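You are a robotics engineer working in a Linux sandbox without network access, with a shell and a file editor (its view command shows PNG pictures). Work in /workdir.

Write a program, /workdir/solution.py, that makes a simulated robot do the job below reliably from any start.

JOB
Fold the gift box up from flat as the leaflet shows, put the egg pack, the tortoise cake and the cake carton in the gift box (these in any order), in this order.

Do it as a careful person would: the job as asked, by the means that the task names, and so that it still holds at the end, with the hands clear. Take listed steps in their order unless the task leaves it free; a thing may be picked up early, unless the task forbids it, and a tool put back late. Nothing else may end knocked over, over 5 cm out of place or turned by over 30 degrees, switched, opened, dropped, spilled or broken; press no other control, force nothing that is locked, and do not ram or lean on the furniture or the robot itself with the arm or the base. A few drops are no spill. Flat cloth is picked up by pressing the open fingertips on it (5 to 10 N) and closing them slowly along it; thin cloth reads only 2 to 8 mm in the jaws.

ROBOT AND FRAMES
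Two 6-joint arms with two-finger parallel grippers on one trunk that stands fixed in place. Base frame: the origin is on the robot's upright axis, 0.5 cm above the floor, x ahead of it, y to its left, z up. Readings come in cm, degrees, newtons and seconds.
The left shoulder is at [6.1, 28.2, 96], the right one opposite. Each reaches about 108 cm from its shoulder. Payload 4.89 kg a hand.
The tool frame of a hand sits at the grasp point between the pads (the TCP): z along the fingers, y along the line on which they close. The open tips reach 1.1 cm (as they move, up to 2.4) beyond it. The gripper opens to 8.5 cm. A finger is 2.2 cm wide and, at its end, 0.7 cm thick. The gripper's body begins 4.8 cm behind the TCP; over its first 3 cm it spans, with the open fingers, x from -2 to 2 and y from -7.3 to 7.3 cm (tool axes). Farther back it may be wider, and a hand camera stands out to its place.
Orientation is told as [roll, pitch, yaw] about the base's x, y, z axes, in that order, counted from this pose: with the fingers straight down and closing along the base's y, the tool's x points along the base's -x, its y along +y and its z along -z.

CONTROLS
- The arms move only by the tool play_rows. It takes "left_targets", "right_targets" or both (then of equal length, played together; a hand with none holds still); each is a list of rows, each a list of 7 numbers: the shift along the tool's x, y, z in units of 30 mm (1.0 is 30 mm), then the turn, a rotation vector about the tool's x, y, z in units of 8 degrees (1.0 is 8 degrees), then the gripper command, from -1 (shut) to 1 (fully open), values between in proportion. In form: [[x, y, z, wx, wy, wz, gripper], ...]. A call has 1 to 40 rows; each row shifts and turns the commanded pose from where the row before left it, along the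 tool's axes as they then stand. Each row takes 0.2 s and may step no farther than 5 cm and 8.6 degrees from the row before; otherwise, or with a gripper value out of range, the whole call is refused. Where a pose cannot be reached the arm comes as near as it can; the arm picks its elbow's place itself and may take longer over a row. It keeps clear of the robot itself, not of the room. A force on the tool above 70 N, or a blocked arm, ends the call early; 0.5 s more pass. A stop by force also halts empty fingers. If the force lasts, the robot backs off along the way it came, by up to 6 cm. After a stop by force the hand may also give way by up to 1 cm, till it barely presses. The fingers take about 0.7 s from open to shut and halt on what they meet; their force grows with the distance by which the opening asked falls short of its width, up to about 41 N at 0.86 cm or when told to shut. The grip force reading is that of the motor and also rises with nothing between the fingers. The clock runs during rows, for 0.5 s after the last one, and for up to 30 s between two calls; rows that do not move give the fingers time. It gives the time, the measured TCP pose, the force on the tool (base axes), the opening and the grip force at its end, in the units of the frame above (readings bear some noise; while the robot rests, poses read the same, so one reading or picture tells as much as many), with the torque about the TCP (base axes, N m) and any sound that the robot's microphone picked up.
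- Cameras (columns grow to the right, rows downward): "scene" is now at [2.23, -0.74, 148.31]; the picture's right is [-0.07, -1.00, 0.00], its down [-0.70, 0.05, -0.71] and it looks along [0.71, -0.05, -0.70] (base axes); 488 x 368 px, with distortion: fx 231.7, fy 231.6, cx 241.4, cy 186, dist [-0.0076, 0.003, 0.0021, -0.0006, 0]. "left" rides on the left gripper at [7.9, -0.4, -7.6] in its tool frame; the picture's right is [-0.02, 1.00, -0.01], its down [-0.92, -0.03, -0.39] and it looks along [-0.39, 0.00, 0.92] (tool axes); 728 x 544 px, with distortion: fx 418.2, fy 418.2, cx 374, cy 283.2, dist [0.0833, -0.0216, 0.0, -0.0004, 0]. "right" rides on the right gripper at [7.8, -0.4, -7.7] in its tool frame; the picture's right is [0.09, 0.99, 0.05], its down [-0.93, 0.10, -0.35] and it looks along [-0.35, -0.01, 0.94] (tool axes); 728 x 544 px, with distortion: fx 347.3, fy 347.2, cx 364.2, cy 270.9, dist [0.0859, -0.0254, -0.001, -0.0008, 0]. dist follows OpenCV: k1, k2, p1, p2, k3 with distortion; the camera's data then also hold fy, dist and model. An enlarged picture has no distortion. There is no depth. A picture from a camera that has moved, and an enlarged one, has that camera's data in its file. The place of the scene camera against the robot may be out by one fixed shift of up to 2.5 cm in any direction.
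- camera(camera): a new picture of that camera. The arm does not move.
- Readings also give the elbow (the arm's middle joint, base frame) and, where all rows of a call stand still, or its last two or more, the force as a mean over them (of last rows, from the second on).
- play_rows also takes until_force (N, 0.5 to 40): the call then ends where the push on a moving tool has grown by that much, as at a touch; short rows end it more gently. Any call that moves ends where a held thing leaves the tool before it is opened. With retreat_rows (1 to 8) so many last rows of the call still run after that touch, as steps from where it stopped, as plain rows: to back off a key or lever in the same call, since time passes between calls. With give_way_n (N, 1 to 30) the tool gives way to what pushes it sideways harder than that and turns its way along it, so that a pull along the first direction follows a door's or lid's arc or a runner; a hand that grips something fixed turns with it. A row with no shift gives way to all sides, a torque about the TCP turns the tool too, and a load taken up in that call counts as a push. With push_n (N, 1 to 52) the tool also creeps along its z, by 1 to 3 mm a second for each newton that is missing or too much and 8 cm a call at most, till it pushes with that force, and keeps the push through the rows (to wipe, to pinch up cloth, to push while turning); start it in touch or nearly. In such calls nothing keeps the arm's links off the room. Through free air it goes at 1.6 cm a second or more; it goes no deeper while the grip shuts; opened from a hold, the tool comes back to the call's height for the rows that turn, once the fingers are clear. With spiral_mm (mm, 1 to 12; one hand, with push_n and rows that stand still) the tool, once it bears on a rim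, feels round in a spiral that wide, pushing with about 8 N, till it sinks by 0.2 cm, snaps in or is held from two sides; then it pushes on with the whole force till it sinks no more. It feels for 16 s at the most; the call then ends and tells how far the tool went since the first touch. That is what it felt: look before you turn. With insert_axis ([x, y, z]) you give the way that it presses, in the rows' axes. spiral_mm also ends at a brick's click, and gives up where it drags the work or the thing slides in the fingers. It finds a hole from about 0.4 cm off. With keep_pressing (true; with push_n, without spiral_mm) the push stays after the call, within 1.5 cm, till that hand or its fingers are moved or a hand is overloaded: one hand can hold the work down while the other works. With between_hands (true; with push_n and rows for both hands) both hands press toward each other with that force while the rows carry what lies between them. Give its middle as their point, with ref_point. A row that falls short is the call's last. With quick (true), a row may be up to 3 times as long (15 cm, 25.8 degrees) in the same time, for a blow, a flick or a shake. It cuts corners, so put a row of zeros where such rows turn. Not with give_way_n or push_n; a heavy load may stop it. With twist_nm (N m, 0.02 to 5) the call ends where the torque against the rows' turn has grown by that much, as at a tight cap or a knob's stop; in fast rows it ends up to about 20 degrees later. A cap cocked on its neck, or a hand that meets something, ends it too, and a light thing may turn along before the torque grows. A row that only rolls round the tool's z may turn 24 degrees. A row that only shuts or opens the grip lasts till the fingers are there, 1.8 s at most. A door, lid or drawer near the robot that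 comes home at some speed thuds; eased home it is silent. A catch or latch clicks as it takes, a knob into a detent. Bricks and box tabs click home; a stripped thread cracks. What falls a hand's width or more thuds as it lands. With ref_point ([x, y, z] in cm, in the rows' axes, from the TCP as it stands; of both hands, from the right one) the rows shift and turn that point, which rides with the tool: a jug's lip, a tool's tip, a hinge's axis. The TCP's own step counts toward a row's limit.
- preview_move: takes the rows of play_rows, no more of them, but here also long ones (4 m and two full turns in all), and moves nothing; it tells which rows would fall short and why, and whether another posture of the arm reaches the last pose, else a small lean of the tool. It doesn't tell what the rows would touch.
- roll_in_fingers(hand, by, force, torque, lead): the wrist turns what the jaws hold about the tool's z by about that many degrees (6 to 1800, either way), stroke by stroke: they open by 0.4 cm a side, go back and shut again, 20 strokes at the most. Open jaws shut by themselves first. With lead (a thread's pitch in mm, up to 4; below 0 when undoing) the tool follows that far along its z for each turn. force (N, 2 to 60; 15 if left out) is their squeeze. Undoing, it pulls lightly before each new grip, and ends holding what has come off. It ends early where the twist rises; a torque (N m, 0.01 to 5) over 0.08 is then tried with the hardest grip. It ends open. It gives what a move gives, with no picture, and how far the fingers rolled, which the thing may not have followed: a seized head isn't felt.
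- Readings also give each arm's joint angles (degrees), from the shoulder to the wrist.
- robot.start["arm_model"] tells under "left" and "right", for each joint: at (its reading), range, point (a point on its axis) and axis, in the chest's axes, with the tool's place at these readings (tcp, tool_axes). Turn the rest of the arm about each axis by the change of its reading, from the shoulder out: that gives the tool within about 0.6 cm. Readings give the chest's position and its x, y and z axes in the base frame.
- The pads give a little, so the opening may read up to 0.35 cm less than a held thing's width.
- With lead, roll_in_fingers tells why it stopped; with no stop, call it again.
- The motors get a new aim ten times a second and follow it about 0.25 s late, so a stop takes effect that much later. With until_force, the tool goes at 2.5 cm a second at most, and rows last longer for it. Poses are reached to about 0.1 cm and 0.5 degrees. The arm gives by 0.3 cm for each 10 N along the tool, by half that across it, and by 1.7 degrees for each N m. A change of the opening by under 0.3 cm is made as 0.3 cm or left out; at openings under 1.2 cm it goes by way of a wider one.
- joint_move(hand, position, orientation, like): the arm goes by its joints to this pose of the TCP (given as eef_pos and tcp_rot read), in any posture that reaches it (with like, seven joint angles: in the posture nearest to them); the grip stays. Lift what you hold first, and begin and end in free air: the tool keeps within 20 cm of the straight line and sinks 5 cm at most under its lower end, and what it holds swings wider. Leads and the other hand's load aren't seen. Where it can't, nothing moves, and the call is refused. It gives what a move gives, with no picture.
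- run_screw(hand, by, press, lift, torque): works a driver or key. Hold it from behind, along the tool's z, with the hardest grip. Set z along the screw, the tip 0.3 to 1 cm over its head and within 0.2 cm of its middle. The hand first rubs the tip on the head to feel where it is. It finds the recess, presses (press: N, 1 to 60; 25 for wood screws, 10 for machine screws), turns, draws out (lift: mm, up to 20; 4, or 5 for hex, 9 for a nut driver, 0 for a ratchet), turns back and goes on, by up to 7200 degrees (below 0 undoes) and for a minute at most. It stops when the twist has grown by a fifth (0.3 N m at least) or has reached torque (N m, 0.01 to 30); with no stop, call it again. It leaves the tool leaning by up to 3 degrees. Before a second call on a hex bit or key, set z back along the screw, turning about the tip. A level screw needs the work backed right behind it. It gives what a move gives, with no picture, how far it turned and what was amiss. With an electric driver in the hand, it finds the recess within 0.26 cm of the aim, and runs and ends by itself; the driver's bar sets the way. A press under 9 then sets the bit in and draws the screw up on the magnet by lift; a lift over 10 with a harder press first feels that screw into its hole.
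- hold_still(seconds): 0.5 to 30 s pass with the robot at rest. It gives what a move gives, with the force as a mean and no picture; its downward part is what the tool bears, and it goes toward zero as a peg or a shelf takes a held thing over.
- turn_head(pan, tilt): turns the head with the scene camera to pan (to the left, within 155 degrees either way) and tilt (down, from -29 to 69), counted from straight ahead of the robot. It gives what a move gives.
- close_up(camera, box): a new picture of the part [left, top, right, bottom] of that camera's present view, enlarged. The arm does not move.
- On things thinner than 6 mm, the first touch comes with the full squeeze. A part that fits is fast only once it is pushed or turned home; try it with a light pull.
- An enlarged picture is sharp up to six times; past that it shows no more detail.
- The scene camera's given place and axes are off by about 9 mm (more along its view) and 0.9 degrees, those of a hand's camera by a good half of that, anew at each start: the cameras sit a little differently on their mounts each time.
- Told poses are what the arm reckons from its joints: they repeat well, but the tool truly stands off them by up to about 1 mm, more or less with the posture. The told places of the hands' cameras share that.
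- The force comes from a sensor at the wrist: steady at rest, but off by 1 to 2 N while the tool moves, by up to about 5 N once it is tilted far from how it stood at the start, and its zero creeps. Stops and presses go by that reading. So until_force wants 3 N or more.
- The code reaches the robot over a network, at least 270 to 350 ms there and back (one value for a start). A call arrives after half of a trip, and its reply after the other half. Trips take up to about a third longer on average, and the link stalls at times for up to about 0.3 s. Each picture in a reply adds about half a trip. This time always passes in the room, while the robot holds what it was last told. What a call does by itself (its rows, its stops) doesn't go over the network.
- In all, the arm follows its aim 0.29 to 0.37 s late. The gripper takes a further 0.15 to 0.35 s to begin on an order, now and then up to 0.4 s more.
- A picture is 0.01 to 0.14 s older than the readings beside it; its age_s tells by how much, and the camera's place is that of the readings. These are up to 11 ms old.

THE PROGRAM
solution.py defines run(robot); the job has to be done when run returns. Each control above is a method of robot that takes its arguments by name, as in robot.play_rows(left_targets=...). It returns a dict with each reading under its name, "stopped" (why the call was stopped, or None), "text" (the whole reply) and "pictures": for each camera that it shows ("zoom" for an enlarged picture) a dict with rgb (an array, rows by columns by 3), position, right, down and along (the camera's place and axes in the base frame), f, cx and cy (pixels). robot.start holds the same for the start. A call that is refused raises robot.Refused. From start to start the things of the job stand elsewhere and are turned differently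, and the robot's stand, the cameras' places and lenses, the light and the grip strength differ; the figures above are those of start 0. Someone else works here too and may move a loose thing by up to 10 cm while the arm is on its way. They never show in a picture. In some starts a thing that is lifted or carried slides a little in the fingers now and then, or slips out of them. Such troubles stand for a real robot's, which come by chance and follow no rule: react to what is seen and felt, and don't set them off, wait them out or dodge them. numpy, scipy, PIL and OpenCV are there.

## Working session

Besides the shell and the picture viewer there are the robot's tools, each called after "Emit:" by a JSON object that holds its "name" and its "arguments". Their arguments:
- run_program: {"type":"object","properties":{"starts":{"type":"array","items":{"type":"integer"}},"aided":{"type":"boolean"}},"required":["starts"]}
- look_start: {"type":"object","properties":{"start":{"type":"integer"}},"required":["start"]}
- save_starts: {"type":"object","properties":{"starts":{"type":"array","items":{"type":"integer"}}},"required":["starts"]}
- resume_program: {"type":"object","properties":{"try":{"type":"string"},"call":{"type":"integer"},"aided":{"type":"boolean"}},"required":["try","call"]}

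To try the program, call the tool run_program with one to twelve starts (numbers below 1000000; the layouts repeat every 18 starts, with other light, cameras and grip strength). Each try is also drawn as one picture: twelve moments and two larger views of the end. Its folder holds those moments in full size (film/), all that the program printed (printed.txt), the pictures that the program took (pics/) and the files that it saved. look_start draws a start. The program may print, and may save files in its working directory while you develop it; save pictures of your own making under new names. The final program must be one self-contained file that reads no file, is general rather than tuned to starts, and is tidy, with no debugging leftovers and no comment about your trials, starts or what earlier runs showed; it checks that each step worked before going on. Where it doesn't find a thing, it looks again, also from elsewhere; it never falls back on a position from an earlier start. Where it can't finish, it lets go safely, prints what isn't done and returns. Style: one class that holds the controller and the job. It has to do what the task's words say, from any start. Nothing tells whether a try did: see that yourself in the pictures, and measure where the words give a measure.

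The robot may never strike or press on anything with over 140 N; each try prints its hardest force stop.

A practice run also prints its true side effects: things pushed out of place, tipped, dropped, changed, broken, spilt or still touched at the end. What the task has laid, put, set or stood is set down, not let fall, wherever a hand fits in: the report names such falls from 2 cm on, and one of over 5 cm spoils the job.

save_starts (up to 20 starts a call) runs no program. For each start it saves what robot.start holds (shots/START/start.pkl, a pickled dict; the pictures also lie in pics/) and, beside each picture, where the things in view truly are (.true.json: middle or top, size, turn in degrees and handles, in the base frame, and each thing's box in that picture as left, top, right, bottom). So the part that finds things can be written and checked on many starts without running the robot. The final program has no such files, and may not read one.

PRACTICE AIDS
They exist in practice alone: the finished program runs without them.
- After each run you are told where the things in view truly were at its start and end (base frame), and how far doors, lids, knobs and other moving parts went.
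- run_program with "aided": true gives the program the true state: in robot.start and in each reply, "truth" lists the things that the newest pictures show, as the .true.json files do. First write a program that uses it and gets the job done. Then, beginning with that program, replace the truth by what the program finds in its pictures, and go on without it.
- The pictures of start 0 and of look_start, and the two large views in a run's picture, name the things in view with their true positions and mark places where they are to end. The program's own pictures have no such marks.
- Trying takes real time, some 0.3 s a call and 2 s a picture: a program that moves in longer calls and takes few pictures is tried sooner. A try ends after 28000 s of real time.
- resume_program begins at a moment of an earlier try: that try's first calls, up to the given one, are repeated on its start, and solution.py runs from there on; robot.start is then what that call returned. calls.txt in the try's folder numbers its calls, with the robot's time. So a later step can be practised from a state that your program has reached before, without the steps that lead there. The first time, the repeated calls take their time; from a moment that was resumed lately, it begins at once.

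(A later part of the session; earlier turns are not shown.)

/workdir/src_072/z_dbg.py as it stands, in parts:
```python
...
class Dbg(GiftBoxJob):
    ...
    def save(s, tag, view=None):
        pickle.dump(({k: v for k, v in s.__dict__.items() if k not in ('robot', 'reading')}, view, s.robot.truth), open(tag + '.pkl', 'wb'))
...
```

```bash
cd /workdir && sed -n 420,800p solution.py
```

```text
                scores = match([part[:, :2] * per_cm + half for part in parts], (2 * half + 1,) * 2) - 3 * barred
                if scores.max() > best:
                    x, y = places.reshape(-1, 2)[scores.argmax()]
                    best, found = scores.max(), {**pose, 'x': x, 'y': y, 'z': z, 'yaw': yaw, 'scale': scale}
        return found, best

    def match_outline(self, name, pose, view, reach):
        """For points along the expected outline, the edges that the picture shows within reach of them."""
        parts = self.parts(name, pose, view['position'])
        pixels = self.project(view, np.vstack(parts))
        spots, first = [], 0
        for part in parts:
            corners = pixels[first:first + len(part)].astype(np.float32)
            hull = cv2.convexHull(corners, returnPoints=False).ravel() + first
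            for a, b in zip(hull, np.roll(hull, -1)):
                count = min(int(np.linalg.norm(pixels[b] - pixels[a]) / 7 + 0.7), 100)
                spots += [(a, b, (i + 0.5) / count) for i in range(count)]
            first += len(part)
        a, b, share = np.reshape(spots or [(0, 1, 0.5)], (-1, 3)).T
        a, b, share = a.astype(int), b.astype(int), share[:, None]
        along = pixels[b] - pixels[a]
        points = pixels[a] + along * share
        along /= np.linalg.norm(along, axis=1, keepdims=True) + 1e-9
        normals = along[:, ::-1] * [1, -1]
        wide = int(reach * view['f'] / np.linalg.norm(place_of(pose) - view['position'])) + 3
        offsets = np.arange(-wide, wide + 1)
        lines = points[:, None] + normals[:, None] * offsets[:, None]
        beside = points[:, None] + normals[:, None] * np.array([[2.5], [6], [10]])
        outer = (self.sample(self.silhouette(name, pose, view), beside).max(1) < 0.1) & self.in_view(view, points, 4)
        colours = np.mean([self.sample(view['colour'], lines + along[:, None] * i) for i in (-2, 0, 2)], 0)
        thing, ground = np.outer(outer, offsets < -wide / 3), np.outer(outer, offsets > wide / 3)
        inside = np.clip((colours[..., 0] - colours[..., 1] - 0.35) / 0.6, 0, 1 if name in SWEETS else 1.5)
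        if name in SWEETS and inside[thing].sum() - inside[ground].sum() < 0.45 * thing.sum():
            inside = tell_apart(colours, thing, ground) / 2
        drop = -gaussian_filter1d(inside, 1.2, axis=1, order=1, mode='nearest')
        peak = (drop * np.exp(-0.5 * (offsets / wide) ** 2))[:, 1:-1].argmax(1) + 1
        before, top, after = (drop[np.arange(len(drop)), peak + i] for i in (-1, 0, 1))
        shift = offsets[peak] + np.clip((after - before) / np.maximum(4 * top - 2 * before - 2 * after, 1e-6), -1, 1)
        seen = outer & (top > 0.05)
        return {'a': a[seen], 'b': b[seen], 'share': share[seen], 'normals': normals[seen],
                'edges': (points + normals * shift[:, None])[seen], 'expected': outer.sum()}

    def fit(self, name, pose, views, free, reaches):
        """Fits the outline of a thing to the pictures. free maps what may change to its leeway.

        Gives the pose, which includes the camera mounts, and the share of the outline that the
        worst of the pictures bears out.
        """
        start = {**pose, **self.mounts}
        change = np.zeros(len(free))

        def changed(by):
            return {**start, **{key: start[key] + leeway * step for (key, leeway), step in zip(free.items(), by)}}

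        def misses(by):
            state, result = changed(by), []
            for view, match in zip(views, matches):
                corners = np.vstack(self.parts(name, state, view['position']))
                points = corners[match['a']] * (1 - match['share']) + corners[match['b']] * match['share']
                result.append(((self.project(view, points, state) - match['edges']) * match['normals']).sum(1))
            return result

        for reach in reaches:
            known, self.mounts = self.mounts, changed(change)
            matches = [self.match_outline(name, changed(change), view, reach) for view in views]
            self.mounts = known
            for _ in range(2):
                weights = 0.4 / np.hypot(1, np.concatenate(misses(change)) / (0.5 + 3 * reach))
                change = least_squares(lambda by: np.r_[np.concatenate(misses(by)) * weights, by],
                                       change, method='lm', xtol=1e-3, ftol=1e-3).x
        support = [(abs(miss) < 2).sum() / max(match['expected'], 12) for miss, match in zip(misses(change), matches)]
        return changed(change), min(support)

    # ------------------------------------------------------------------ finding the box

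    def find_blank(self):
        """Finds the blank and, roughly, the table's height with the head camera."""
        for head in (None, (0, 50), (-30, 50), (30, 50), (0, 30)):
            if head:
                self.robot.turn_head(pan=head[0], tilt=head[1])
            view = self.picture('scene')
            ahead = {**self.box, 'x': 65, 'y': 0, 'z': 0, 'yaw': -90}
            guess, score = self.search('gift box', ahead, view, 55, rises=range(62, 90, 4))
            pose, support = self.fit('gift box', guess, [view], {**PLANAR, 'z': 5}, (2, 1, 0.5))
            if score > 0.8 and support > 0.55:
                self.box = pose
                return
        raise RuntimeError('the flat gift box was not found')

    def calibrate(self):
        """Feels the table's height, then fits the blank and both hand cameras' mounts to six views."""
        first, second = self.hands_by_distance()
        for _ in range(4):
            views = {}
            for hand in (first, second):
                self.go_to_see(hand, np.array([SIDE[hand] * 11, -2, 27]), tool(0))
            for hand in (second, first):
                views[hand] = self.picture(hand)
            guess, _ = self.search('gift box', self.box, views[first], 18, rises=range(-4, 5, 2))
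            pose, support = self.fit('gift box', guess, [views[first]], {**PLANAR, 'z': 4}, (1.5, 0.7, 0.3))
            if support < 0.3:
                self.find_blank()
                continue
            self.box = pose
            spot = X * SIDE[first] * 7
            self.travel(first, spot + Z * 3, tool(0), 0)
            if not self.touch(first, spot - Z * 3):
                continue
            self.box['z'] += self.fingertips(first)[2] - CARD
            for hand in (first, second):
                for place, axes in ((np.array([SIDE[hand] * 14, -4, 14]), tool(0)), self.lookout(hand)):
                    self.go_to_see(hand, place, axes)
                    views[hand, place[2]] = self.picture(hand)
            free = {**PLANAR, **{(hand, i): 0.7 for hand in HANDS for i in range(6)}}
            pose, support = self.fit('gift box', self.box, list(views.values()), free, (2, 1, 0.4, 0.25))
            if support > 0.6:
                self.box, self.home, self.mounts = pose, place_of(pose), {key: pose[key] for key in self.mounts}
                return
        raise RuntimeError('the flat gift box could not be measured')

    def hands_by_distance(self):
        """Both hands, the one on whose side the box lies first."""
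        return sorted(HANDS, key=lambda hand: SIDE[hand] * self.box['y'])

    def lookout(self, hand):
        """The pose from which a hand watches its end of the box."""
        out = X * SIDE[hand]
        if 'gift box' in self.to_do:
            return out * 12 + Z * 17, tool(90 * SIDE[hand])
        return out * 19 + Z * 17, tool(90 * SIDE[hand], 18, out)

    def go_to_see(self, hand, place, axes):
        """Takes the open hand to a viewpoint, or as near to it as the arm reaches."""
        homeward = self.to_box(np.add(self.reading['chest position'], -Y * SIDE[hand] * 42)) * [1, 1, 0]
        places = [place + homeward * share for share in np.arange(0, 0.2, 0.01)]
        self.travel(hand, next((p for p in places if self.spare_reach(hand, [(p, axes)]) > 0), place),
                    axes, OPEN, leeway=10)

    def read_creases(self, view, choices):
        """Takes the first choice of crease angles that best explains the card's area and edges in the picture."""
        poses = [{**self.box, **angles} for angles in choices]
        masks = np.array([self.silhouette('gift box', pose, view) > 0 for pose in poses])
        matches = [self.match_outline('gift box', pose, view, 0.25) for pose in poses]
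        anywhere = masks.any(0).astype(np.uint8)
        table = cv2.dilate(anywhere, np.ones((90, 90))) > cv2.dilate(anywhere, np.ones((15, 15)))
        card = tell_apart(view['colour'], masks.all(0) & (redness(view['colour']) > 0.5), table)
        scores = np.array([card[mask].sum() + 300 * (len(match['edges']) - match['expected'] / 2)
                           for mask, match in zip(masks, matches)])
        self.box = poses[np.argmax(scores > scores.max() - 40)]

    def look_at_box(self, hand, *creases, visible=1.0):
        """Updates the box's place and creases from the hand's camera. Gives how far the box has moved.

        visible is the share of the box's outline that the other hand leaves in view.
        """
        ends = {x: self.to_base(X * x) for x in (-END_X, END_X)}
        contents = {name: self.foot(name) for name in self.packed}
        for attempt in range(6):
            place, axes = self.lookout(hand)
            self.go_to_see(hand, place + Z * 5 * (attempt // 2), axes)
            view = self.picture(hand)
            for choices in creases:
                self.read_creases(view, choices)
            angles = {key: 6 for key in (*WALLS, (hand, 'outer'), (hand, 'inner'))
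                      if self.box[key] not in (0, 90) and 'gift box' in self.to_do}
            pose, support = self.fit('gift box', self.box, [view], {**PLANAR, **angles}, (1.2, 0.5, 0.25))
            if support < 0.6 * visible:
                guess, _ = self.search('gift box', self.box, view, 14, turns=range(-40, 41, 4))
                afresh = self.fit('gift box', guess, [view], {**PLANAR, **angles}, (3, 2, 1, 0.5, 0.25))
                pose, support = max((pose, support), afresh, key=lambda result: result[1])
            if support > 0.45 * visible:
                settled = np.linalg.norm(place_of(pose) - place_of(self.box)) < 2
                self.box = pose
                if settled:
                    for name, foot in contents.items():
                        self.expect(name, foot)
                    return max(np.linalg.norm(self.to_base(X * x) - before) for x, before in ends.items())
        raise RuntimeError('the gift box is not where or as it should be')

    # ------------------------------------------------------------------ folding

    def fold_box(self):
        """Follows the leaflet: long walls, ears, outer end walls, inner end walls."""
        near, far = self.hands_by_distance()
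        for wall in sorted(WALLS, key=lambda wall: -min(self.spare_reach(near, self.wall_poses(near, wall)), 0)):
            self.bring_within_reach({near: self.wall_poses(near, wall)})
            self.fold_wall(near, wall)
        self.bring_within_reach({hand: self.end_poses(hand) for hand in HANDS})
        for hand in (near, far):
            self.fold_ears(hand)
        for hand in (far, near):
            self.raise_end(hand)
        for hand in (near, far):
            self.lock_end(hand)
        self.box.update(front=90, back=90)
        self.to_do.remove('gift box')

    def pin(self, hand, newtons, spot=None, lean=22):
        """Holds the floor down with shut fingers that lean away from the other hand."""
        out = X * SIDE[hand]
        axes = tool(90 * SIDE[hand], lean, out)
        if spot is None:
            spot = out * (3.8 if self.box[hand, 'ridge'] else 4.5)
        if f'{hand}_still pressing with' in self.reading and np.linalg.norm(self.fingertips(hand) - spot) < 1.2:
            if self.pressing != (hand, newtons):
                self.press(hand, newtons)
            return
        self.go_to_see(OTHER[hand], *self.lookout(OTHER[hand]))
        for _ in range(4):
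            self.travel(hand, spot + Z * 7, axes, 0)
            on_floor = (self.move(hand, (spot + Z * 1.2, axes, 0), until_force=8)
                        and self.touch(hand, spot - Z * 0.5) and self.fingertips(hand)[2] < 1.2)
            if on_floor:
                self.press(hand, newtons)
            if self.look_at_box(OTHER[hand]) < 1.2 and on_floor:
                return
        raise RuntimeError('the gift box could not be held down')

    @staticmethod
    def wall_poses(hand, wall):
        """The poses that are hardest to reach in folding a long wall."""
        out, aside = Y * SIDE[wall], X * SIDE[hand] * 3.5
        return [(out * 13.3 - aside, tool(0)), (out * 12.3 - aside, tool(0, 20, out)),
                (out * 13.3 + aside, tool(0, 10, out))]

    @staticmethod
    def end_poses(hand):
        """The poses that are hardest to reach in folding an end."""
        out = X * SIDE[hand]
        at_ears = [(out * x + Y * y, tool(0)) for x, y in ((12, 10), (12, -10), (6, 3.5), (6, -3.5))]
        return at_ears + [(out * 22, tool(90 * SIDE[hand], 20, out))]

    def bring_within_reach(self, work):
        """Slides the blank to the front or back, into the room that a raised wall has freed, if the work needs it."""
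        def spare(way):
            return min(self.spare_reach(hand, poses, Y * way) for hand, poses in work.items())

        if spare(0) > 0 or max(self.box[wall] for wall in WALLS) < 60:
            return
        hand, away = self.hands_by_distance()[0], -self.to_box(self.home)[1]
        front, back = (13.5 if self.box[wall] > 60 else 3 for wall in WALLS)
        way = max(sorted(np.linspace(-front, back, 55) - away, key=abs), key=lambda way: min(spare(way), 1))
        while away + way < -7 and way < -1:  # feel whether the table goes on that far
            front_edge = Y * (way - WALL_Y + 1.5)
            self.travel(hand, front_edge + Z * 0.7 + X * SIDE[hand] * (0 if way < -5 else 24), tool(0), 0)
            if self.touch(hand, self.waypoint(hand)[0] - Z * 1.4):
                break
            way += 2
        self.slide_box(Y * way)

    def slide_box(self, shift):
        """Draws the box over the table by a raised long wall."""
        goal, (hand, other) = self.to_base(shift), self.hands_by_distance()
        axes = tool(90 * SIDE[hand])
        grip = max((Y * SIDE[wall] * WALL_Y + Z for wall in WALLS if self.box[wall] > 60),
                   key=lambda point: self.spare_reach(hand, [(point, axes), (point + shift, axes)]))
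        for _ in range(3):
            way = self.to_box(goal)
            if np.linalg.norm(way) < 1:
                return
            place, watching = self.lookout(other)
            self.go_to_see(other, place + way + X * SIDE[other] * 4, watching)
            self.travel(hand, grip + Z * 5.5, axes, 4)
            if self.move(hand, (grip, axes, 4), until_force=6):
                self.set_opening(hand, 0)
                self.move(hand, (grip + way, axes, 0), step=1)
                self.set_opening(hand, 3)
                self.box.update(zip('xy', self.to_base(self.fingertips(hand) - grip)))
            self.look_at_box(hand)

    @staticmethod
    def side_at(point, axes, out):
        """The waypoint that has the inward narrow side of the shut fingertips at the point."""
        return point + axes[:, 0] * np.sign(axes[:, 0] @ out) * FINGER, axes, 0

    def lift_edge(self, hand, crease, length, out, yaw, newtons):
        """Presses shut fingers against the edge of a flat panel and takes it up by friction.

        Gives the force that the panel then puts on them.
        """
        axes, start = tool(yaw), crease + out * (length + FINGER + 0.5)
        self.travel(hand, start + Z * 0.5, axes, 0)
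        unloaded = self.force(hand)
        if not self.touch(hand, start - Z * 0.6):
            raise RuntimeError('there is no table beside the gift box')
        point = self.waypoint(hand)[0] - Z * 0.03 - out * 0.35
        for _ in range(12):
            point = point - out * 0.15
            self.move(hand, (point, axes, 0))
            if (self.force(hand) - unloaded) @ out > newtons:
                break
        radius = WALL - (self.fingertips(hand) - point) @ out - 0.05
        bend = point - out * (FINGER + radius)
        pivot = bend - out * (length - WALL)
        path = [(bend + ray(out, Z, a) * radius, min(a, 20)) for a in (2, 4, 7, 11, 15, 20, 25)]
        path += [(pivot + turn(np.cross(out, Z), a) @ (path[-1][0] - pivot), 20) for a in range(5, 26, 5)]
        self.move(hand, *[self.side_at(edge, tool(yaw, lean, out), out) for edge, lean in path], step=0.7)
        return np.linalg.norm(self.force(hand) - unloaded)

    def fold_wall(self, hand, wall):
        """Bends a long wall so far over that it springs back upright."""
        out, aside = Y * SIDE[wall], X * SIDE[hand] * 3.5
        crease, axes, over = out * WALL_Y + aside + Z * CARD / 2, tool(0, 10, out), 156

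        def under_edge(angle):
            return self.side_at(crease + ray(out, Z, angle) * 5.2 - Z * 1.3, axes, out)

        def on_face(angle):
            return self.side_at(crease + ray(out, Z, angle) * 4 - ray(out, Z, angle + 90) * CARD / 2, axes, out)

        for attempt in range(6):
            self.pin(OTHER[hand], FIRM, -aside - out * 2.3, 32)
            if self.box[wall] < 60:
                for _ in range(2):  # an edge that puts no load on the fingers may have slipped off them
                    if self.lift_edge(hand, out * WALL_Y - aside, WALL, out, 0, EDGE_PUSH + attempt) > 4.5:
                        break
                beside = out * (WALL_Y + 6) + Z * 2.5
                self.move(hand, *[self.side_at(point, axes, out) for point in (
                    beside - aside, beside + aside, beside + aside - Z * 1.8)], step=2)
            else:
                self.travel(hand, *self.side_at(crease + out * 6 + Z, axes, out))
            self.move(hand, *map(under_edge, range(25, 81, 6)), *map(on_face, np.linspace(88, over, 9)))
            self.wait(CREASE_SECONDS)
            self.move(hand, *map(on_face, (140, 125, 110, 95, 75)))
            self.look_at_box(hand, [{wall: a} for a in range(120, -1, -4)])
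            if 80 < self.box[wall] < 102:
                return
            over = min(over + 4, 164)
        raise RuntimeError(f'the {wall} wall does not stay upright')

    def fold_ears(self, hand):
        """Swings both ears of one end so far in that they spring back square to their walls."""
        along, axes = X * SIDE[hand], tool(0)

        def on_ear(wall, angle):
            inward = -Y * SIDE[wall]
            behind = ray(along, inward, angle - 90)
            across, narrow = abs(behind[:2])
            finger = max(0.6 * across + 1.1 * narrow, 1.3 * across + 0.75 * narrow) + CARD / 2
            return along * EAR_X - inward * 6.4 + Z * 1.8 + ray(along, inward, angle) * 4.3 + behind * finger, axes, 0

        for _ in range(3):
            self.pin(OTHER[hand], LIGHT)
            for wall in WALLS:
                if self.box[hand, wall] < 60:
                    self.travel(hand, *on_ear(wall, -35), height=7.5)
                    self.move(hand, *[on_ear(wall, a) for a in np.linspace(-20, 146, 15)])
                    self.wait(CREASE_SECONDS)
                    self.move(hand, *[on_ear(wall, a) for a in (125, 105, 85, 65)])
            self.look_at_box(hand, *[[{(hand, wall): a} for a in (85, 0, -10, -20)] for wall in WALLS])
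            if all(self.box[hand, wall] > 60 for wall in WALLS):
                return
        raise RuntimeError(f'the {hand} ears do not stay in')

    @staticmethod
    def under_flap(out, angle):
        """A point somewhat below the free edge of an end flap that stands at the angle."""
        return out * END_X + ray(out, Z, angle) * (FLAP - 0.05) - Z * 1.7

    def raise_end(self, hand):
        """Lifts an end flap and stands its outer wall against the ears."""
        out, yaw = X * SIDE[hand], 90 * SIDE[hand]
        axes = tool(yaw, 15, out)
        for _ in range(6):
            self.pin(OTHER[hand], FIRM)
            if self.box[hand, 'outer'] < 10:
                for _ in range(2):  # the first lift curls the edge up for the second to get hold of
                    self.lift_edge(hand, out * END_X, FLAP, out, yaw, EDGE_PUSH)
                first = 45
            else:
                first = max(self.box[hand, 'outer'] - 6, 11)
                self.travel(hand, *self.side_at(self.under_flap(out, first) + out * 0.6, axes, out))
            self.move(hand, *[self.side_at(self.under_flap(out, a), axes, out) for a in np.linspace(first, 97, 12)])
            self.wait(2)
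            self.move(hand, *[self.side_at(self.under_flap(out, a), axes, out) for a in (80, 65, 50, 38)])
            self.look_at_box(hand, [{(hand, 'outer'): outer, (hand, 'inner'): inner}
                                    for inner in (8, 22) for outer in range(72, -1, -3)])
            if self.box[hand, 'outer'] > 28:
                return
        raise RuntimeError(f'the {hand} end wall does not come up')
```

```bash
cd /workdir && sed -n 800,1080p solution.py
```

```text
    @staticmethod
    def astride(hand, inner, outer, height, lean=0):
        """The waypoint that has one finger inside and one outside an end wall, so far from the box's middle."""
        out = X * SIDE[hand]
        return out * (inner + outer) / 2 + Z * height, tool(0, lean, out), outer - inner

    def lock_end(self, hand):
        """Rolls the inner wall in over the ears and presses on the ridge until the tabs click."""
        ridge, clicks = X * SIDE[hand] * RIDGE_X + Z * OUTER, self.clicks
        rolled = {(hand, part): 90 for part in ('outer', 'ridge', 'inner', *WALLS)}
        sprung = [{(hand, 'outer'): outer, (hand, 'ridge'): top, (hand, 'inner'): inner}
                  for top, inner in ((55, 38), (0, 10)) for outer in range(66, 9, -3)]
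        for attempt in range(6):
            self.pin(OTHER[hand], LIGHT)
            if self.roll_in(hand) and self.squeeze_end(hand):
                self.travel(hand, ridge + Z, tool(90 * SIDE[hand]), 0, height=7.5)
                self.touch(hand, ridge - Z * (0.5 + 0.15 * attempt), 6 + 4 * attempt)
            if self.clicks > clicks:
                self.box.update(rolled)
                return
            self.look_at_box(hand, [rolled, *sprung])
        raise RuntimeError(f'the tabs of the {hand} end do not lock')

    def roll_in(self, hand):
        """One finger bends the inner wall down into the box while the other backs the outer wall."""
        if self.box[hand, 'ridge']:  # already curled: the outer finger dips to stand the wall up again
            over = [(15.5, 21.3, 5.8), (7.5, 13.3, 5.8)]
            down = [(7.3, 13.1, 4.7, 22), (6, 10, 4.95, 22), (6, 9.85, 4.5, 11)]
        else:
            arc = [(*self.under_flap(X, angle), min((angle - 28) / 6, 5.5)) for angle in range(28, 95, 6)]
            over = [(x + 1.3, x + 1.3 + opening, z) for x, _, z, opening in arc]
            over, down = over + [(8, 13.5, 8), (6.5, 12, 6.8), (6, 11.5, 5.6)], [(6, 11.3, 4.5)]
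        down += [(6, 9.8, 4.2), (6.4, 9.8, 3.2), (7.4, 9.8, 2), (7.9, 9.75, 1.95)]
        over, down = ([self.astride(hand, *station) for station in path] for path in (over, down))
        self.travel(hand, *over[0])
        return self.move(hand, *over[1:], step=1.2) and self.move(hand, *down, step=0.4, until_force=15)

    def squeeze_end(self, hand):
        """Squeezes the two walls together; True if they then lie against each other."""
        def jaws(*stations):
            for station in stations:
                self.move(hand, *[self.astride(hand, *station)] * 3, step=0.15)

        shut, apart = (RIDGE_X, RIDGE_X), (RIDGE_X - 0.8, RIDGE_X + 0.8)
        for _ in range(4):
            # Rising helps the tabs along the floor.
            jaws((8.2, 9.7, 2.2), (8.5, 9.7, 2.3), (8.5, 9.7, 2.65), (8.85, 9.7, 2.65), (8.85, 9.7, 3), (*shut, 3))
            if 0.3 < self.reading[hand + '_grip_width'] < 0.85:
                # Each release is a chance for the tabs to sink into their slots.
                jaws((*apart, 2.6), (*apart, 2.1), (*shut, 2.05), (*apart, 1.7), (*shut, 1.65), (*apart, 1.4))
                return True
            jaws((7.9, 9.75, 2.8), (7.9, 9.75, 1.9))
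        return False

    # ------------------------------------------------------------------ packing

    def pack_sweets(self):
        """Puts the carton and the eggs at the two ends of the box and the cake between them."""
        hand = next((hand for hand in HANDS if self.look_around(hand, 'cake carton') or self.sweets), None)
        if hand is None:
            raise RuntimeError('the sweets were not found')
        near = X * SIDE[hand]
        far_end = [(-near * 4 + Z, tool(0)), (-near * 4 + Z * 9, tool(0))]
        if self.spare_reach(hand, far_end) < 0:
            way = max(range(9), key=lambda way: min(self.spare_reach(hand, far_end, near * way), 2))
            self.slide_box(near * way)
        self.pack(hand, 'cake carton', -near * ROOM_X)
        self.pack(hand, 'egg pack', near * ROOM_X)
        self.pack(hand, 'tortoise cake', self.make_room(hand))

    def pack(self, hand, name, goal):
        """Takes one sweet to its place in the box, as often as it takes to see it there."""
        placed = False
        for _ in range(10):
            if not self.locate(hand, name):
                return
            if placed and self.in_box(name):
                self.to_do.remove(name)
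                return
            placed = self.hover(hand, name) and self.pick(hand, name) and self.place(hand, name, goal)
            if placed and name != 'tortoise cake':
                self.push_to_end(hand, name, np.sign(goal))

    def foot(self, name):
        """The point of the table under a sweet, in the box frame."""
        return self.to_box(place_of(self.sweets[name])) * [1, 1, 0]

    def expect(self, name, foot):
        self.sweets[name].update(zip('xy', self.to_base(foot)))

    @property
    def packed(self):
        return [name for name in SWEETS if name not in self.to_do]

    def width(self, name):
        return SWEETS[name]['width'] * self.sweets[name]['scale']

    def in_box(self, name):
        return name in self.sweets and (abs(self.foot(name)[:2]) < [ROOM_X - 1.7, WALL_Y - 1.7]).all()

    def spot(self, name, view, around, span):
        """Looks for a sweet in a picture and notes its pose. Only a narrow search goes into the box."""
        avoid = [(self.to_base(X * x), 8) for x in (-5, 0, 5) if span > ROOM_X]
        if name == 'tortoise cake' and 'egg pack' in self.sweets:
            avoid.append((place_of(self.sweets['egg pack']), 4))
        pose = dict(zip('xyz', self.to_base(around + Z * TRAY_FLOOR)), yaw=0, scale=1)
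        turns = range(0, SWEETS[name]['symmetry'], 6)
        pose, score = self.search(name, pose, view, span, turns=turns, scales=(0.93, 1, 1.07), avoid=avoid)
        if name == 'cake carton':
            pose, score = self.search(name, pose, view, 1, turns=range(-5, 6), scales=np.arange(0.86, 1.15, 0.02))
            found = score > 0.82
        else:
            pose, support = self.fit(name, pose, [view], {**PLANAR, 'scale': 0.1}, (0.8, 0.8, 0.45, 0.25))
            found = score > (1 if span > ROOM_X else 0.5) and support > 0.7 and 0.85 < pose['scale'] < 1.15
        if not found or any(np.linalg.norm((place_of(pose) - place)[:2]) < radius for place, radius in avoid):
            return False
        self.sweets[name] = pose
        return True

    def look_around(self, hand, name):
        """Searches the table on the hand's side of the box, then the box, until the sweet is in view."""
        places = [(self.to_box(self.home) + [SIDE[hand] * x, y, 0], 20)
                  for x, y in ((34, 1), (34, 12), (34, -12), (20, 0), (34, 22), (48, 2))]
        if name in self.sweets:
            places.insert(0, (self.foot(name), 20))
        self.go_to_see(OTHER[hand], *self.lookout(OTHER[hand]))
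        for place, span in places + [(0 * X, 8)]:
            self.go_to_see(hand, place + Z * 20, tool(0))
            view = self.picture(hand)
            if name in [other for other in self.to_do if self.spot(other, view, place, span)]:
                return True
        return False

    def look_at_sweet(self, hand, name):
        """Looks from close above where a sweet is expected. Gives how far off it is, or None."""
        expected = self.foot(name)
        for height, axes in ((10, self.grip_axes(hand, name)), (17, tool(0))):
            self.go_to_see(hand, expected + Z * height, axes)
            if self.spot(name, self.picture(hand), expected, 4):
                return np.linalg.norm(self.foot(name) - expected)
        return None

    def locate(self, hand, name):
        """Looks until two pictures agree on where the sweet is; False if it is nowhere."""
        for _ in range(4):
            off = self.look_at_sweet(hand, name) if name in self.sweets else None
            if off is None and not self.look_around(hand, name):
                return False
            if off is not None and off < 1:
                break
        return True

    def grip_axes(self, hand, name):
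        """Fingers across the sweet, with the camera toward the front and away from the box."""
        if name == 'tortoise cake':
            return tool(90 * SIDE[hand])
        middle = 45 * SIDE[hand]
        return tool((self.sweets[name]['yaw'] - self.box['yaw'] - middle) % 180 - 90 + middle)

    def hover(self, hand, name):
        """Lowers the open fingers to just above a sweet and looks again; False if it has been moved."""
        foot, axes, opening = self.foot(name), self.grip_axes(hand, name), self.width(name) + 1.3
        self.travel(hand, foot + Z * 7.5, axes, opening, height=0)
        self.move(hand, (foot + Z * SWEETS[name]['hover'], axes, opening), until_force=4)
        seen = self.spot(name, self.picture(hand), foot, 2) or self.locate(hand, name)
        return seen and np.linalg.norm(self.foot(name) - foot) < 1

    def pick(self, hand, name):
        """Takes a sweet from above; True if it is held."""
        sweet = SWEETS[name]
        foot, axes, width = self.foot(name), self.grip_axes(hand, name), self.width(name)
        self.travel(hand, foot + Z * self.fingertips(hand)[2], axes, width + 1.3, height=0)
        free = self.move(hand, (foot + Z * (sweet['take'] + 1.2), axes, width + 1.3), until_force=4)
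        if not free or self.touch(hand, foot + Z * sweet['take']):
            self.rise(hand, self.fingertips(hand)[2] + 0.2)
        if self.fingertips(hand)[2] < max(sweet['take'], 0.3) + 1 and self.grip(hand, name):
            self.carrying = hand, name
            return True
        self.release(hand, name)
        return False

    def grip(self, hand, name):
        """Closes the jaws no harder than the sweet needs, and learns their strength from a firm one."""
        sweet, width = SWEETS[name], self.width(name)
        for further in np.linspace(0, 0.4, 5):
            self.set_opening(hand, width + 0.4)
            self.set_opening(hand, width - sweet['give'] - sweet['force'] / self.grip_rate - further)
            readings = [self.robot.hold_still(seconds=0.5) for _ in range(7)]
            force, gap = np.median([(r[hand + '_grasp_force'], r[hand + '_grip_width']) for r in readings], axis=0)
            if force > 4:
                self.grip_rate = np.clip(force / max(gap - self.opening[hand], 0.1), 15, 60)
            if force > 0.6 * sweet['force']:
                return True
        return False

    def carry(self, hand, name, point, axes):
        """Takes the held sweet high over the point."""
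        here, old_axes, opening = self.waypoint(hand)
        height = CARRY + SWEETS[name]['leave']
        return self.move_held(hand, name, (at_height(here, height), old_axes, opening),
                              (at_height(point, height), axes, opening), step=2)

    def move_held(self, hand, name, *waypoints, **options):
        """Moves with a sweet. False, and the place noted, if it has slipped out."""
        if self.carrying and not self.move(hand, *waypoints, **options):
            slack = self.reading[hand + '_grasp_force'] < 0.3 * SWEETS[name]['force']
            if slack and 'left the tool' in self.reading['stopped']:
                self.carrying = None
                self.expect(name, self.fingertips(hand))
        return bool(self.carrying)

    def set_down(self, hand, name, point, axes):
        """Lowers the held sweet until the fingertips are at the point; False if it is lost or blocked."""
        if not (self.carry(hand, name, point, axes)
                and self.move_held(hand, name, (point, axes, self.opening[hand]), until_force=4)):
            return False
        miss = self.fingertips(hand) - point
        return np.linalg.norm(miss[:2]) < 0.8 and miss[2] < 1.6

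    def release(self, hand, name):
        self.set_opening(hand, self.width(name) + 0.9)
        self.carrying = None
        self.rise(hand, 9)

    def put_back(self, hand, name):
        self.set_down(hand, name, self.foot(name) + Z * SWEETS[name]['take'], self.grip_axes(hand, name))
        self.release(hand, name)

    def place(self, hand, name, goal):
        """Sets the held sweet down as near to the goal as leaves room for a finger; True if it got there."""
        farthest = ROOM_X - 2.8 - self.width(name) / 2
        spot = np.clip(goal, -farthest, farthest)
        axes = self.grip_axes(hand, name) if name == 'tortoise cake' else tool(0)
        self.carry(hand, name, spot if self.in_box(name) else X * SIDE[hand] * 16, axes)
        self.look_at_box(OTHER[hand])
        for _ in range(2):
            down = self.set_down(hand, name, spot + Z * SWEETS[name]['leave'], axes)
            if self.carrying and self.look_at_box(OTHER[hand], visible=0.75) < 1.2 and down:
                self.release(hand, name)
                self.expect(name, spot)
                self.sweets[name]['yaw'] = self.box['yaw'] + 90
                return True
        self.put_back(hand, name)
        return False

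    def push_to_end(self, hand, name, end):
        """Slides a sweet up to the end wall, where there was no room for a finger."""
        axes, foot, half = tool(90 * SIDE[hand]), self.foot(name), self.width(name) / 2
        behind, way = foot - end * (half + FINGER) + Z * 0.6, end * (ROOM_X - 0.15 - half - foot @ end)
        self.travel(hand, behind - end * 0.7 + Z * 6.5, axes, 2, height=9)
        if self.move(hand, (behind - end * 0.7, axes, 2), until_force=5):
            self.move(hand, (behind + way, axes, 2), step=0.4, until_force=8)
            self.move(hand, (self.waypoint(hand)[0] - end * 0.8, axes, 2))
            self.expect(name, foot + way)
        self.rise(hand, 9)

    def make_room(self, hand):
        """Gives the middle of the gap between the packed sweets, after spreading the fingers in a narrow one."""
        for _ in range(3):
            self.look_at_box(OTHER[hand])
            sides = [-ROOM_X, ROOM_X]
            for name in self.packed:
                self.look_at_sweet(hand, name)
                x = self.foot(name)[0]
                sides[int(x > 0)] = x - np.sign(x) * self.width(name) / 2
            middle, room = X * np.mean(sides), 2 * ROOM_X - sum(map(self.width, self.packed))
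            if np.ptp(sides) > min(room - 0.9, 6.9):
                break
            self.travel(hand, middle + Z * 7, tool(0), 0, height=9)
            self.move(hand, (middle + Z, tool(0), 0), until_force=5)
            if self.fingertips(hand)[2] < 2.4:
                self.set_opening(hand, room - 0.6 - 2 * FINGER_DEPTH)
                self.set_opening(hand, 2)
            self.rise(hand, 9)
        return middle


def run(robot):
    GiftBoxJob(robot).run()
```

View /workdir/runs/074_start3615/film.png

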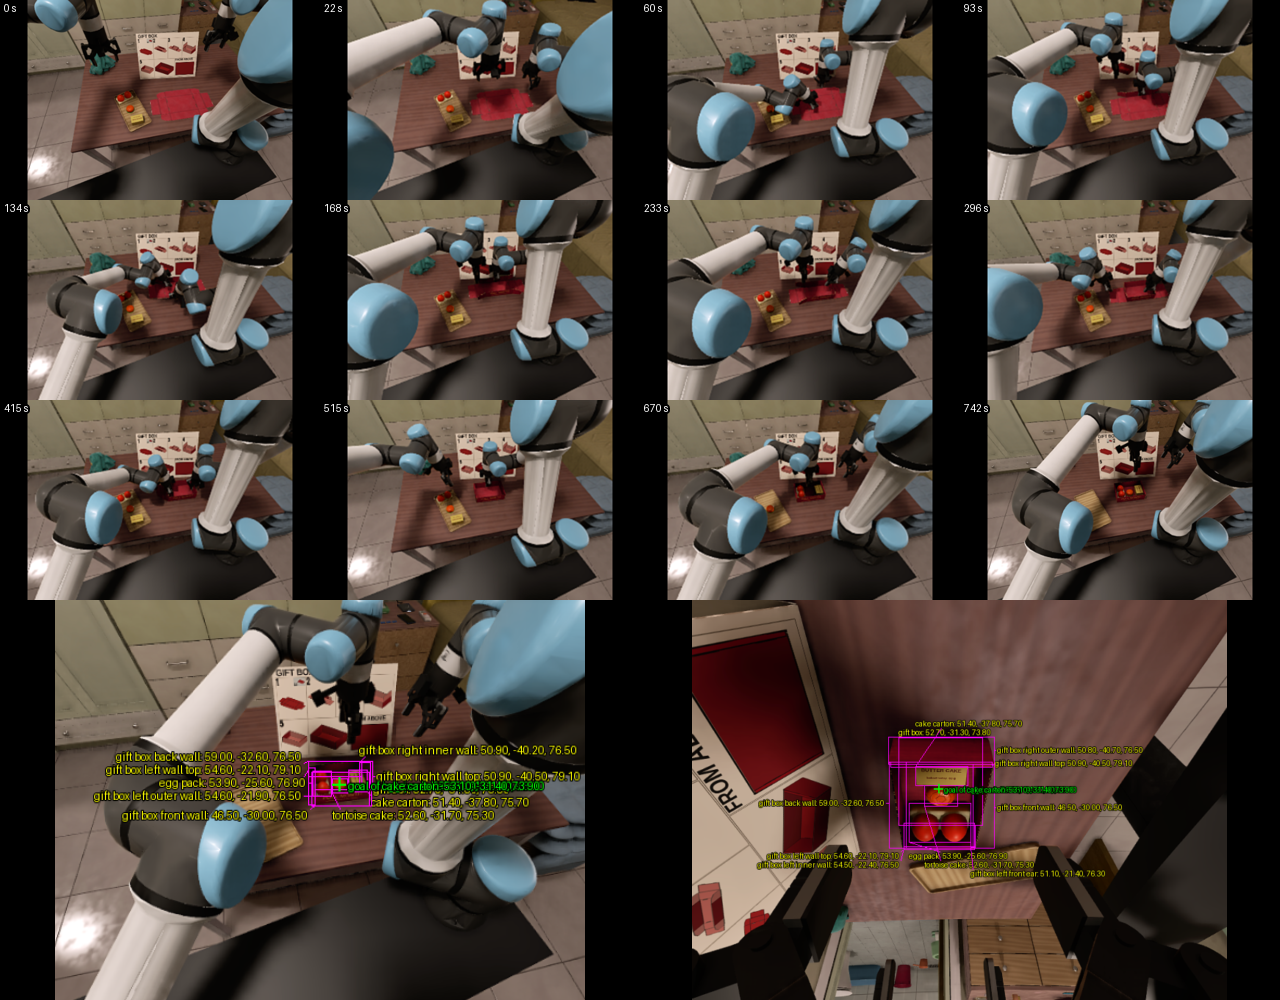

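```bash
cd /workdir && cat > /tmp/endchk.py <<'E'
import numpy as np, glob
from PIL import Image, ImageDraw
D={3600:([69.3,-14.7,73.6,-76],[67.8,-8.9,76.5],[69.5,-15.1,75.0],[70.8,-21.2,75.5]),
3601:([70.1,-14.1,73.8,-79],[69.0,-8.0,76.4],[70.1,-13.8,75.2],[71.0,-20.1,75.8]),
3602:([70.6,-19.5,73.6,-56],[67.3,-14.2,76.5],[70.6,-19.3,74.9],[73.7,-24.6,75.6]),
3603:([43.3,-10.6,73.2,-86],[43.0,-4.3,76.3],[43.5,-10.5,74.6],[43.9,-16.7,75.2]),
3604:([50.2,-20.7,73.7,-80],[49.2,-14.6,76.6],[50.0,-20.9,75.1],[51.4,-27.1,75.6]),
3605:([48.8,-26.8,73.9,-105],[50.6,-20.6,76.9],[49.0,-26.5,75.3],[47.2,-32.7,75.9]),
3606:([49.3,-21.9,75.0,-94],[49.6,-15.7,77.9],[49.3,-22.0,76.3],[49.0,-28.3,76.8]),
3607:([51.7,-24.1,74.2,-79],[50.8,-18.0,77.0],[51.8,-23.7,75.7],[52.9,-29.9,76.1]),
3608:([56.8,-12.4,74.8,-77],[55.1,-6.2,77.7],[56.8,-12.0,76.2],[58.1,-18.3,76.9]),
3609:([65.6,-18.8,73.6,-86],[65.3,-12.4,76.5],[65.5,-18.9,75.0],[66.2,-25.1,75.5]),
3610:([54.2,-20.1,75.1,-100],[54.9,-13.8,77.8],[54.3,-19.9,76.5],[53.0,-26.4,77.1]),
3611:([52.6,-18.7,73.8,-95],[53.5,-12.6,76.5],[52.5,-18.9,75.2],[51.9,-25.2,75.9]),
3612:([52.3,-24.8,74.5,-87],[52.2,-18.4,77.6],[52.3,-24.6,76.0],[52.4,-31.0,76.5]),
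3613:([61.3,-19.7,73.4,-98],[62.2,-13.7,76.4],[61.3,-19.9,74.7],[60.4,-26.1,75.3]),
3614:([46.2,-14.6,73.2,-87],[46.3,-8.6,76.0],[46.3,-15.0,74.7],[46.8,-21.2,75.1]),
3615:([52.7,-31.3,73.8,-101],[53.9,-25.6,76.9],[52.6,-31.7,75.3],[51.4,-37.8,75.7]),
3616:([48.5,-16.3,74.4,-87],[48.3,-10.3,77.2],[48.6,-16.6,75.7],[48.8,-22.7,76.4]),
3617:([60.6,-21.2,74.4,-82],[60.2,-14.9,77.2],[60.6,-21.1,75.7],[61.2,-27.3,76.5])}
R=[]
for s,(b,*t) in D.items():
    a=np.radians(b[3]);M=np.array([[np.cos(a),np.sin(a),0],[-np.sin(a),np.cos(a),0],[0,0,1]])
    R.append([M@(np.array(p)-b[:3]) for p in t])
R=np.array(R)
for i,n in enumerate(('eggs','cake','carton')): print(n,'min',R[:,i].min(0).round(1),'max',R[:,i].max(0).round(1))
W,H=300,226
im=Image.new('RGB',(6*W,3*H))
for k,s in enumerate(D):
    f=Image.open(glob.glob(f'runs/07[34]_start{s}/film.png')[0]).convert('RGB').crop((800,690,1070,893)).resize((W,H))
    ImageDraw.Draw(f).text((3,3),str(s),fill='white'); im.paste(f,(k%6*W,k//6*H))
im.save('/tmp/ends.png')
E
python3 /tmp/endchk.py; for d in runs/073_* runs/074_*; do cmp -s $d/solution.py solution.py || echo DIFF $d; done; grep -n -E "open\(|imread|pickle|truth|import " solution.py
```

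```text
eggs min [-6.5 -0.4  2.6] max [-5.8  0.5  3.1]
cake min [-0.4 -0.2  1.3] max [0.4 0.2 1.5]
carton min [ 5.9 -0.3  1.8] max [6.7 0.3 2.1]
6:import re
8:import cv2
9:import numpy as np
10:from scipy.ndimage import gaussian_filter1d
11:from scipy.optimize import least_squares
12:from scipy.spatial.transform import Rotation
```

View /tmp/ends.png

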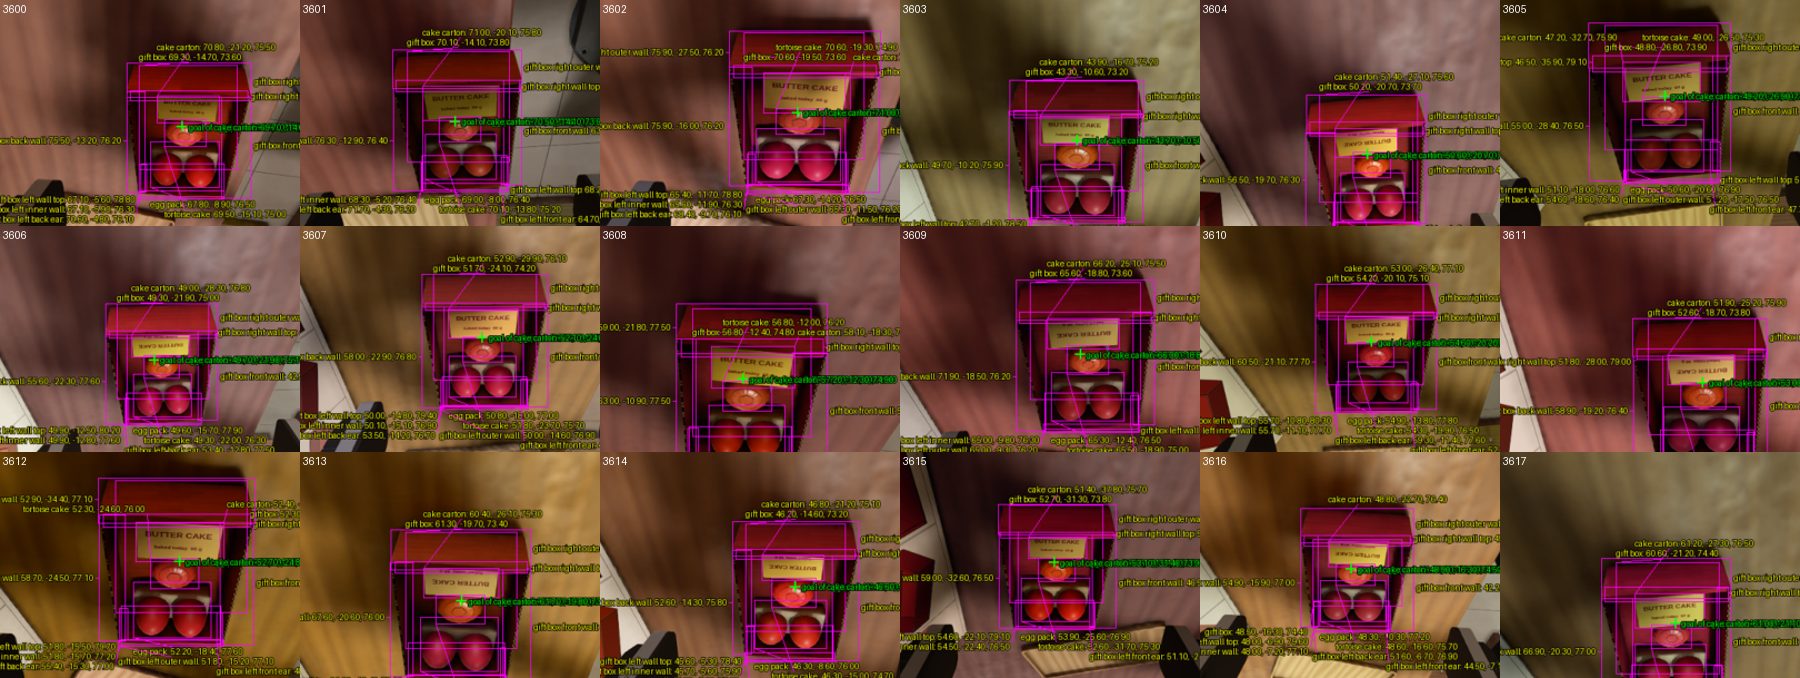

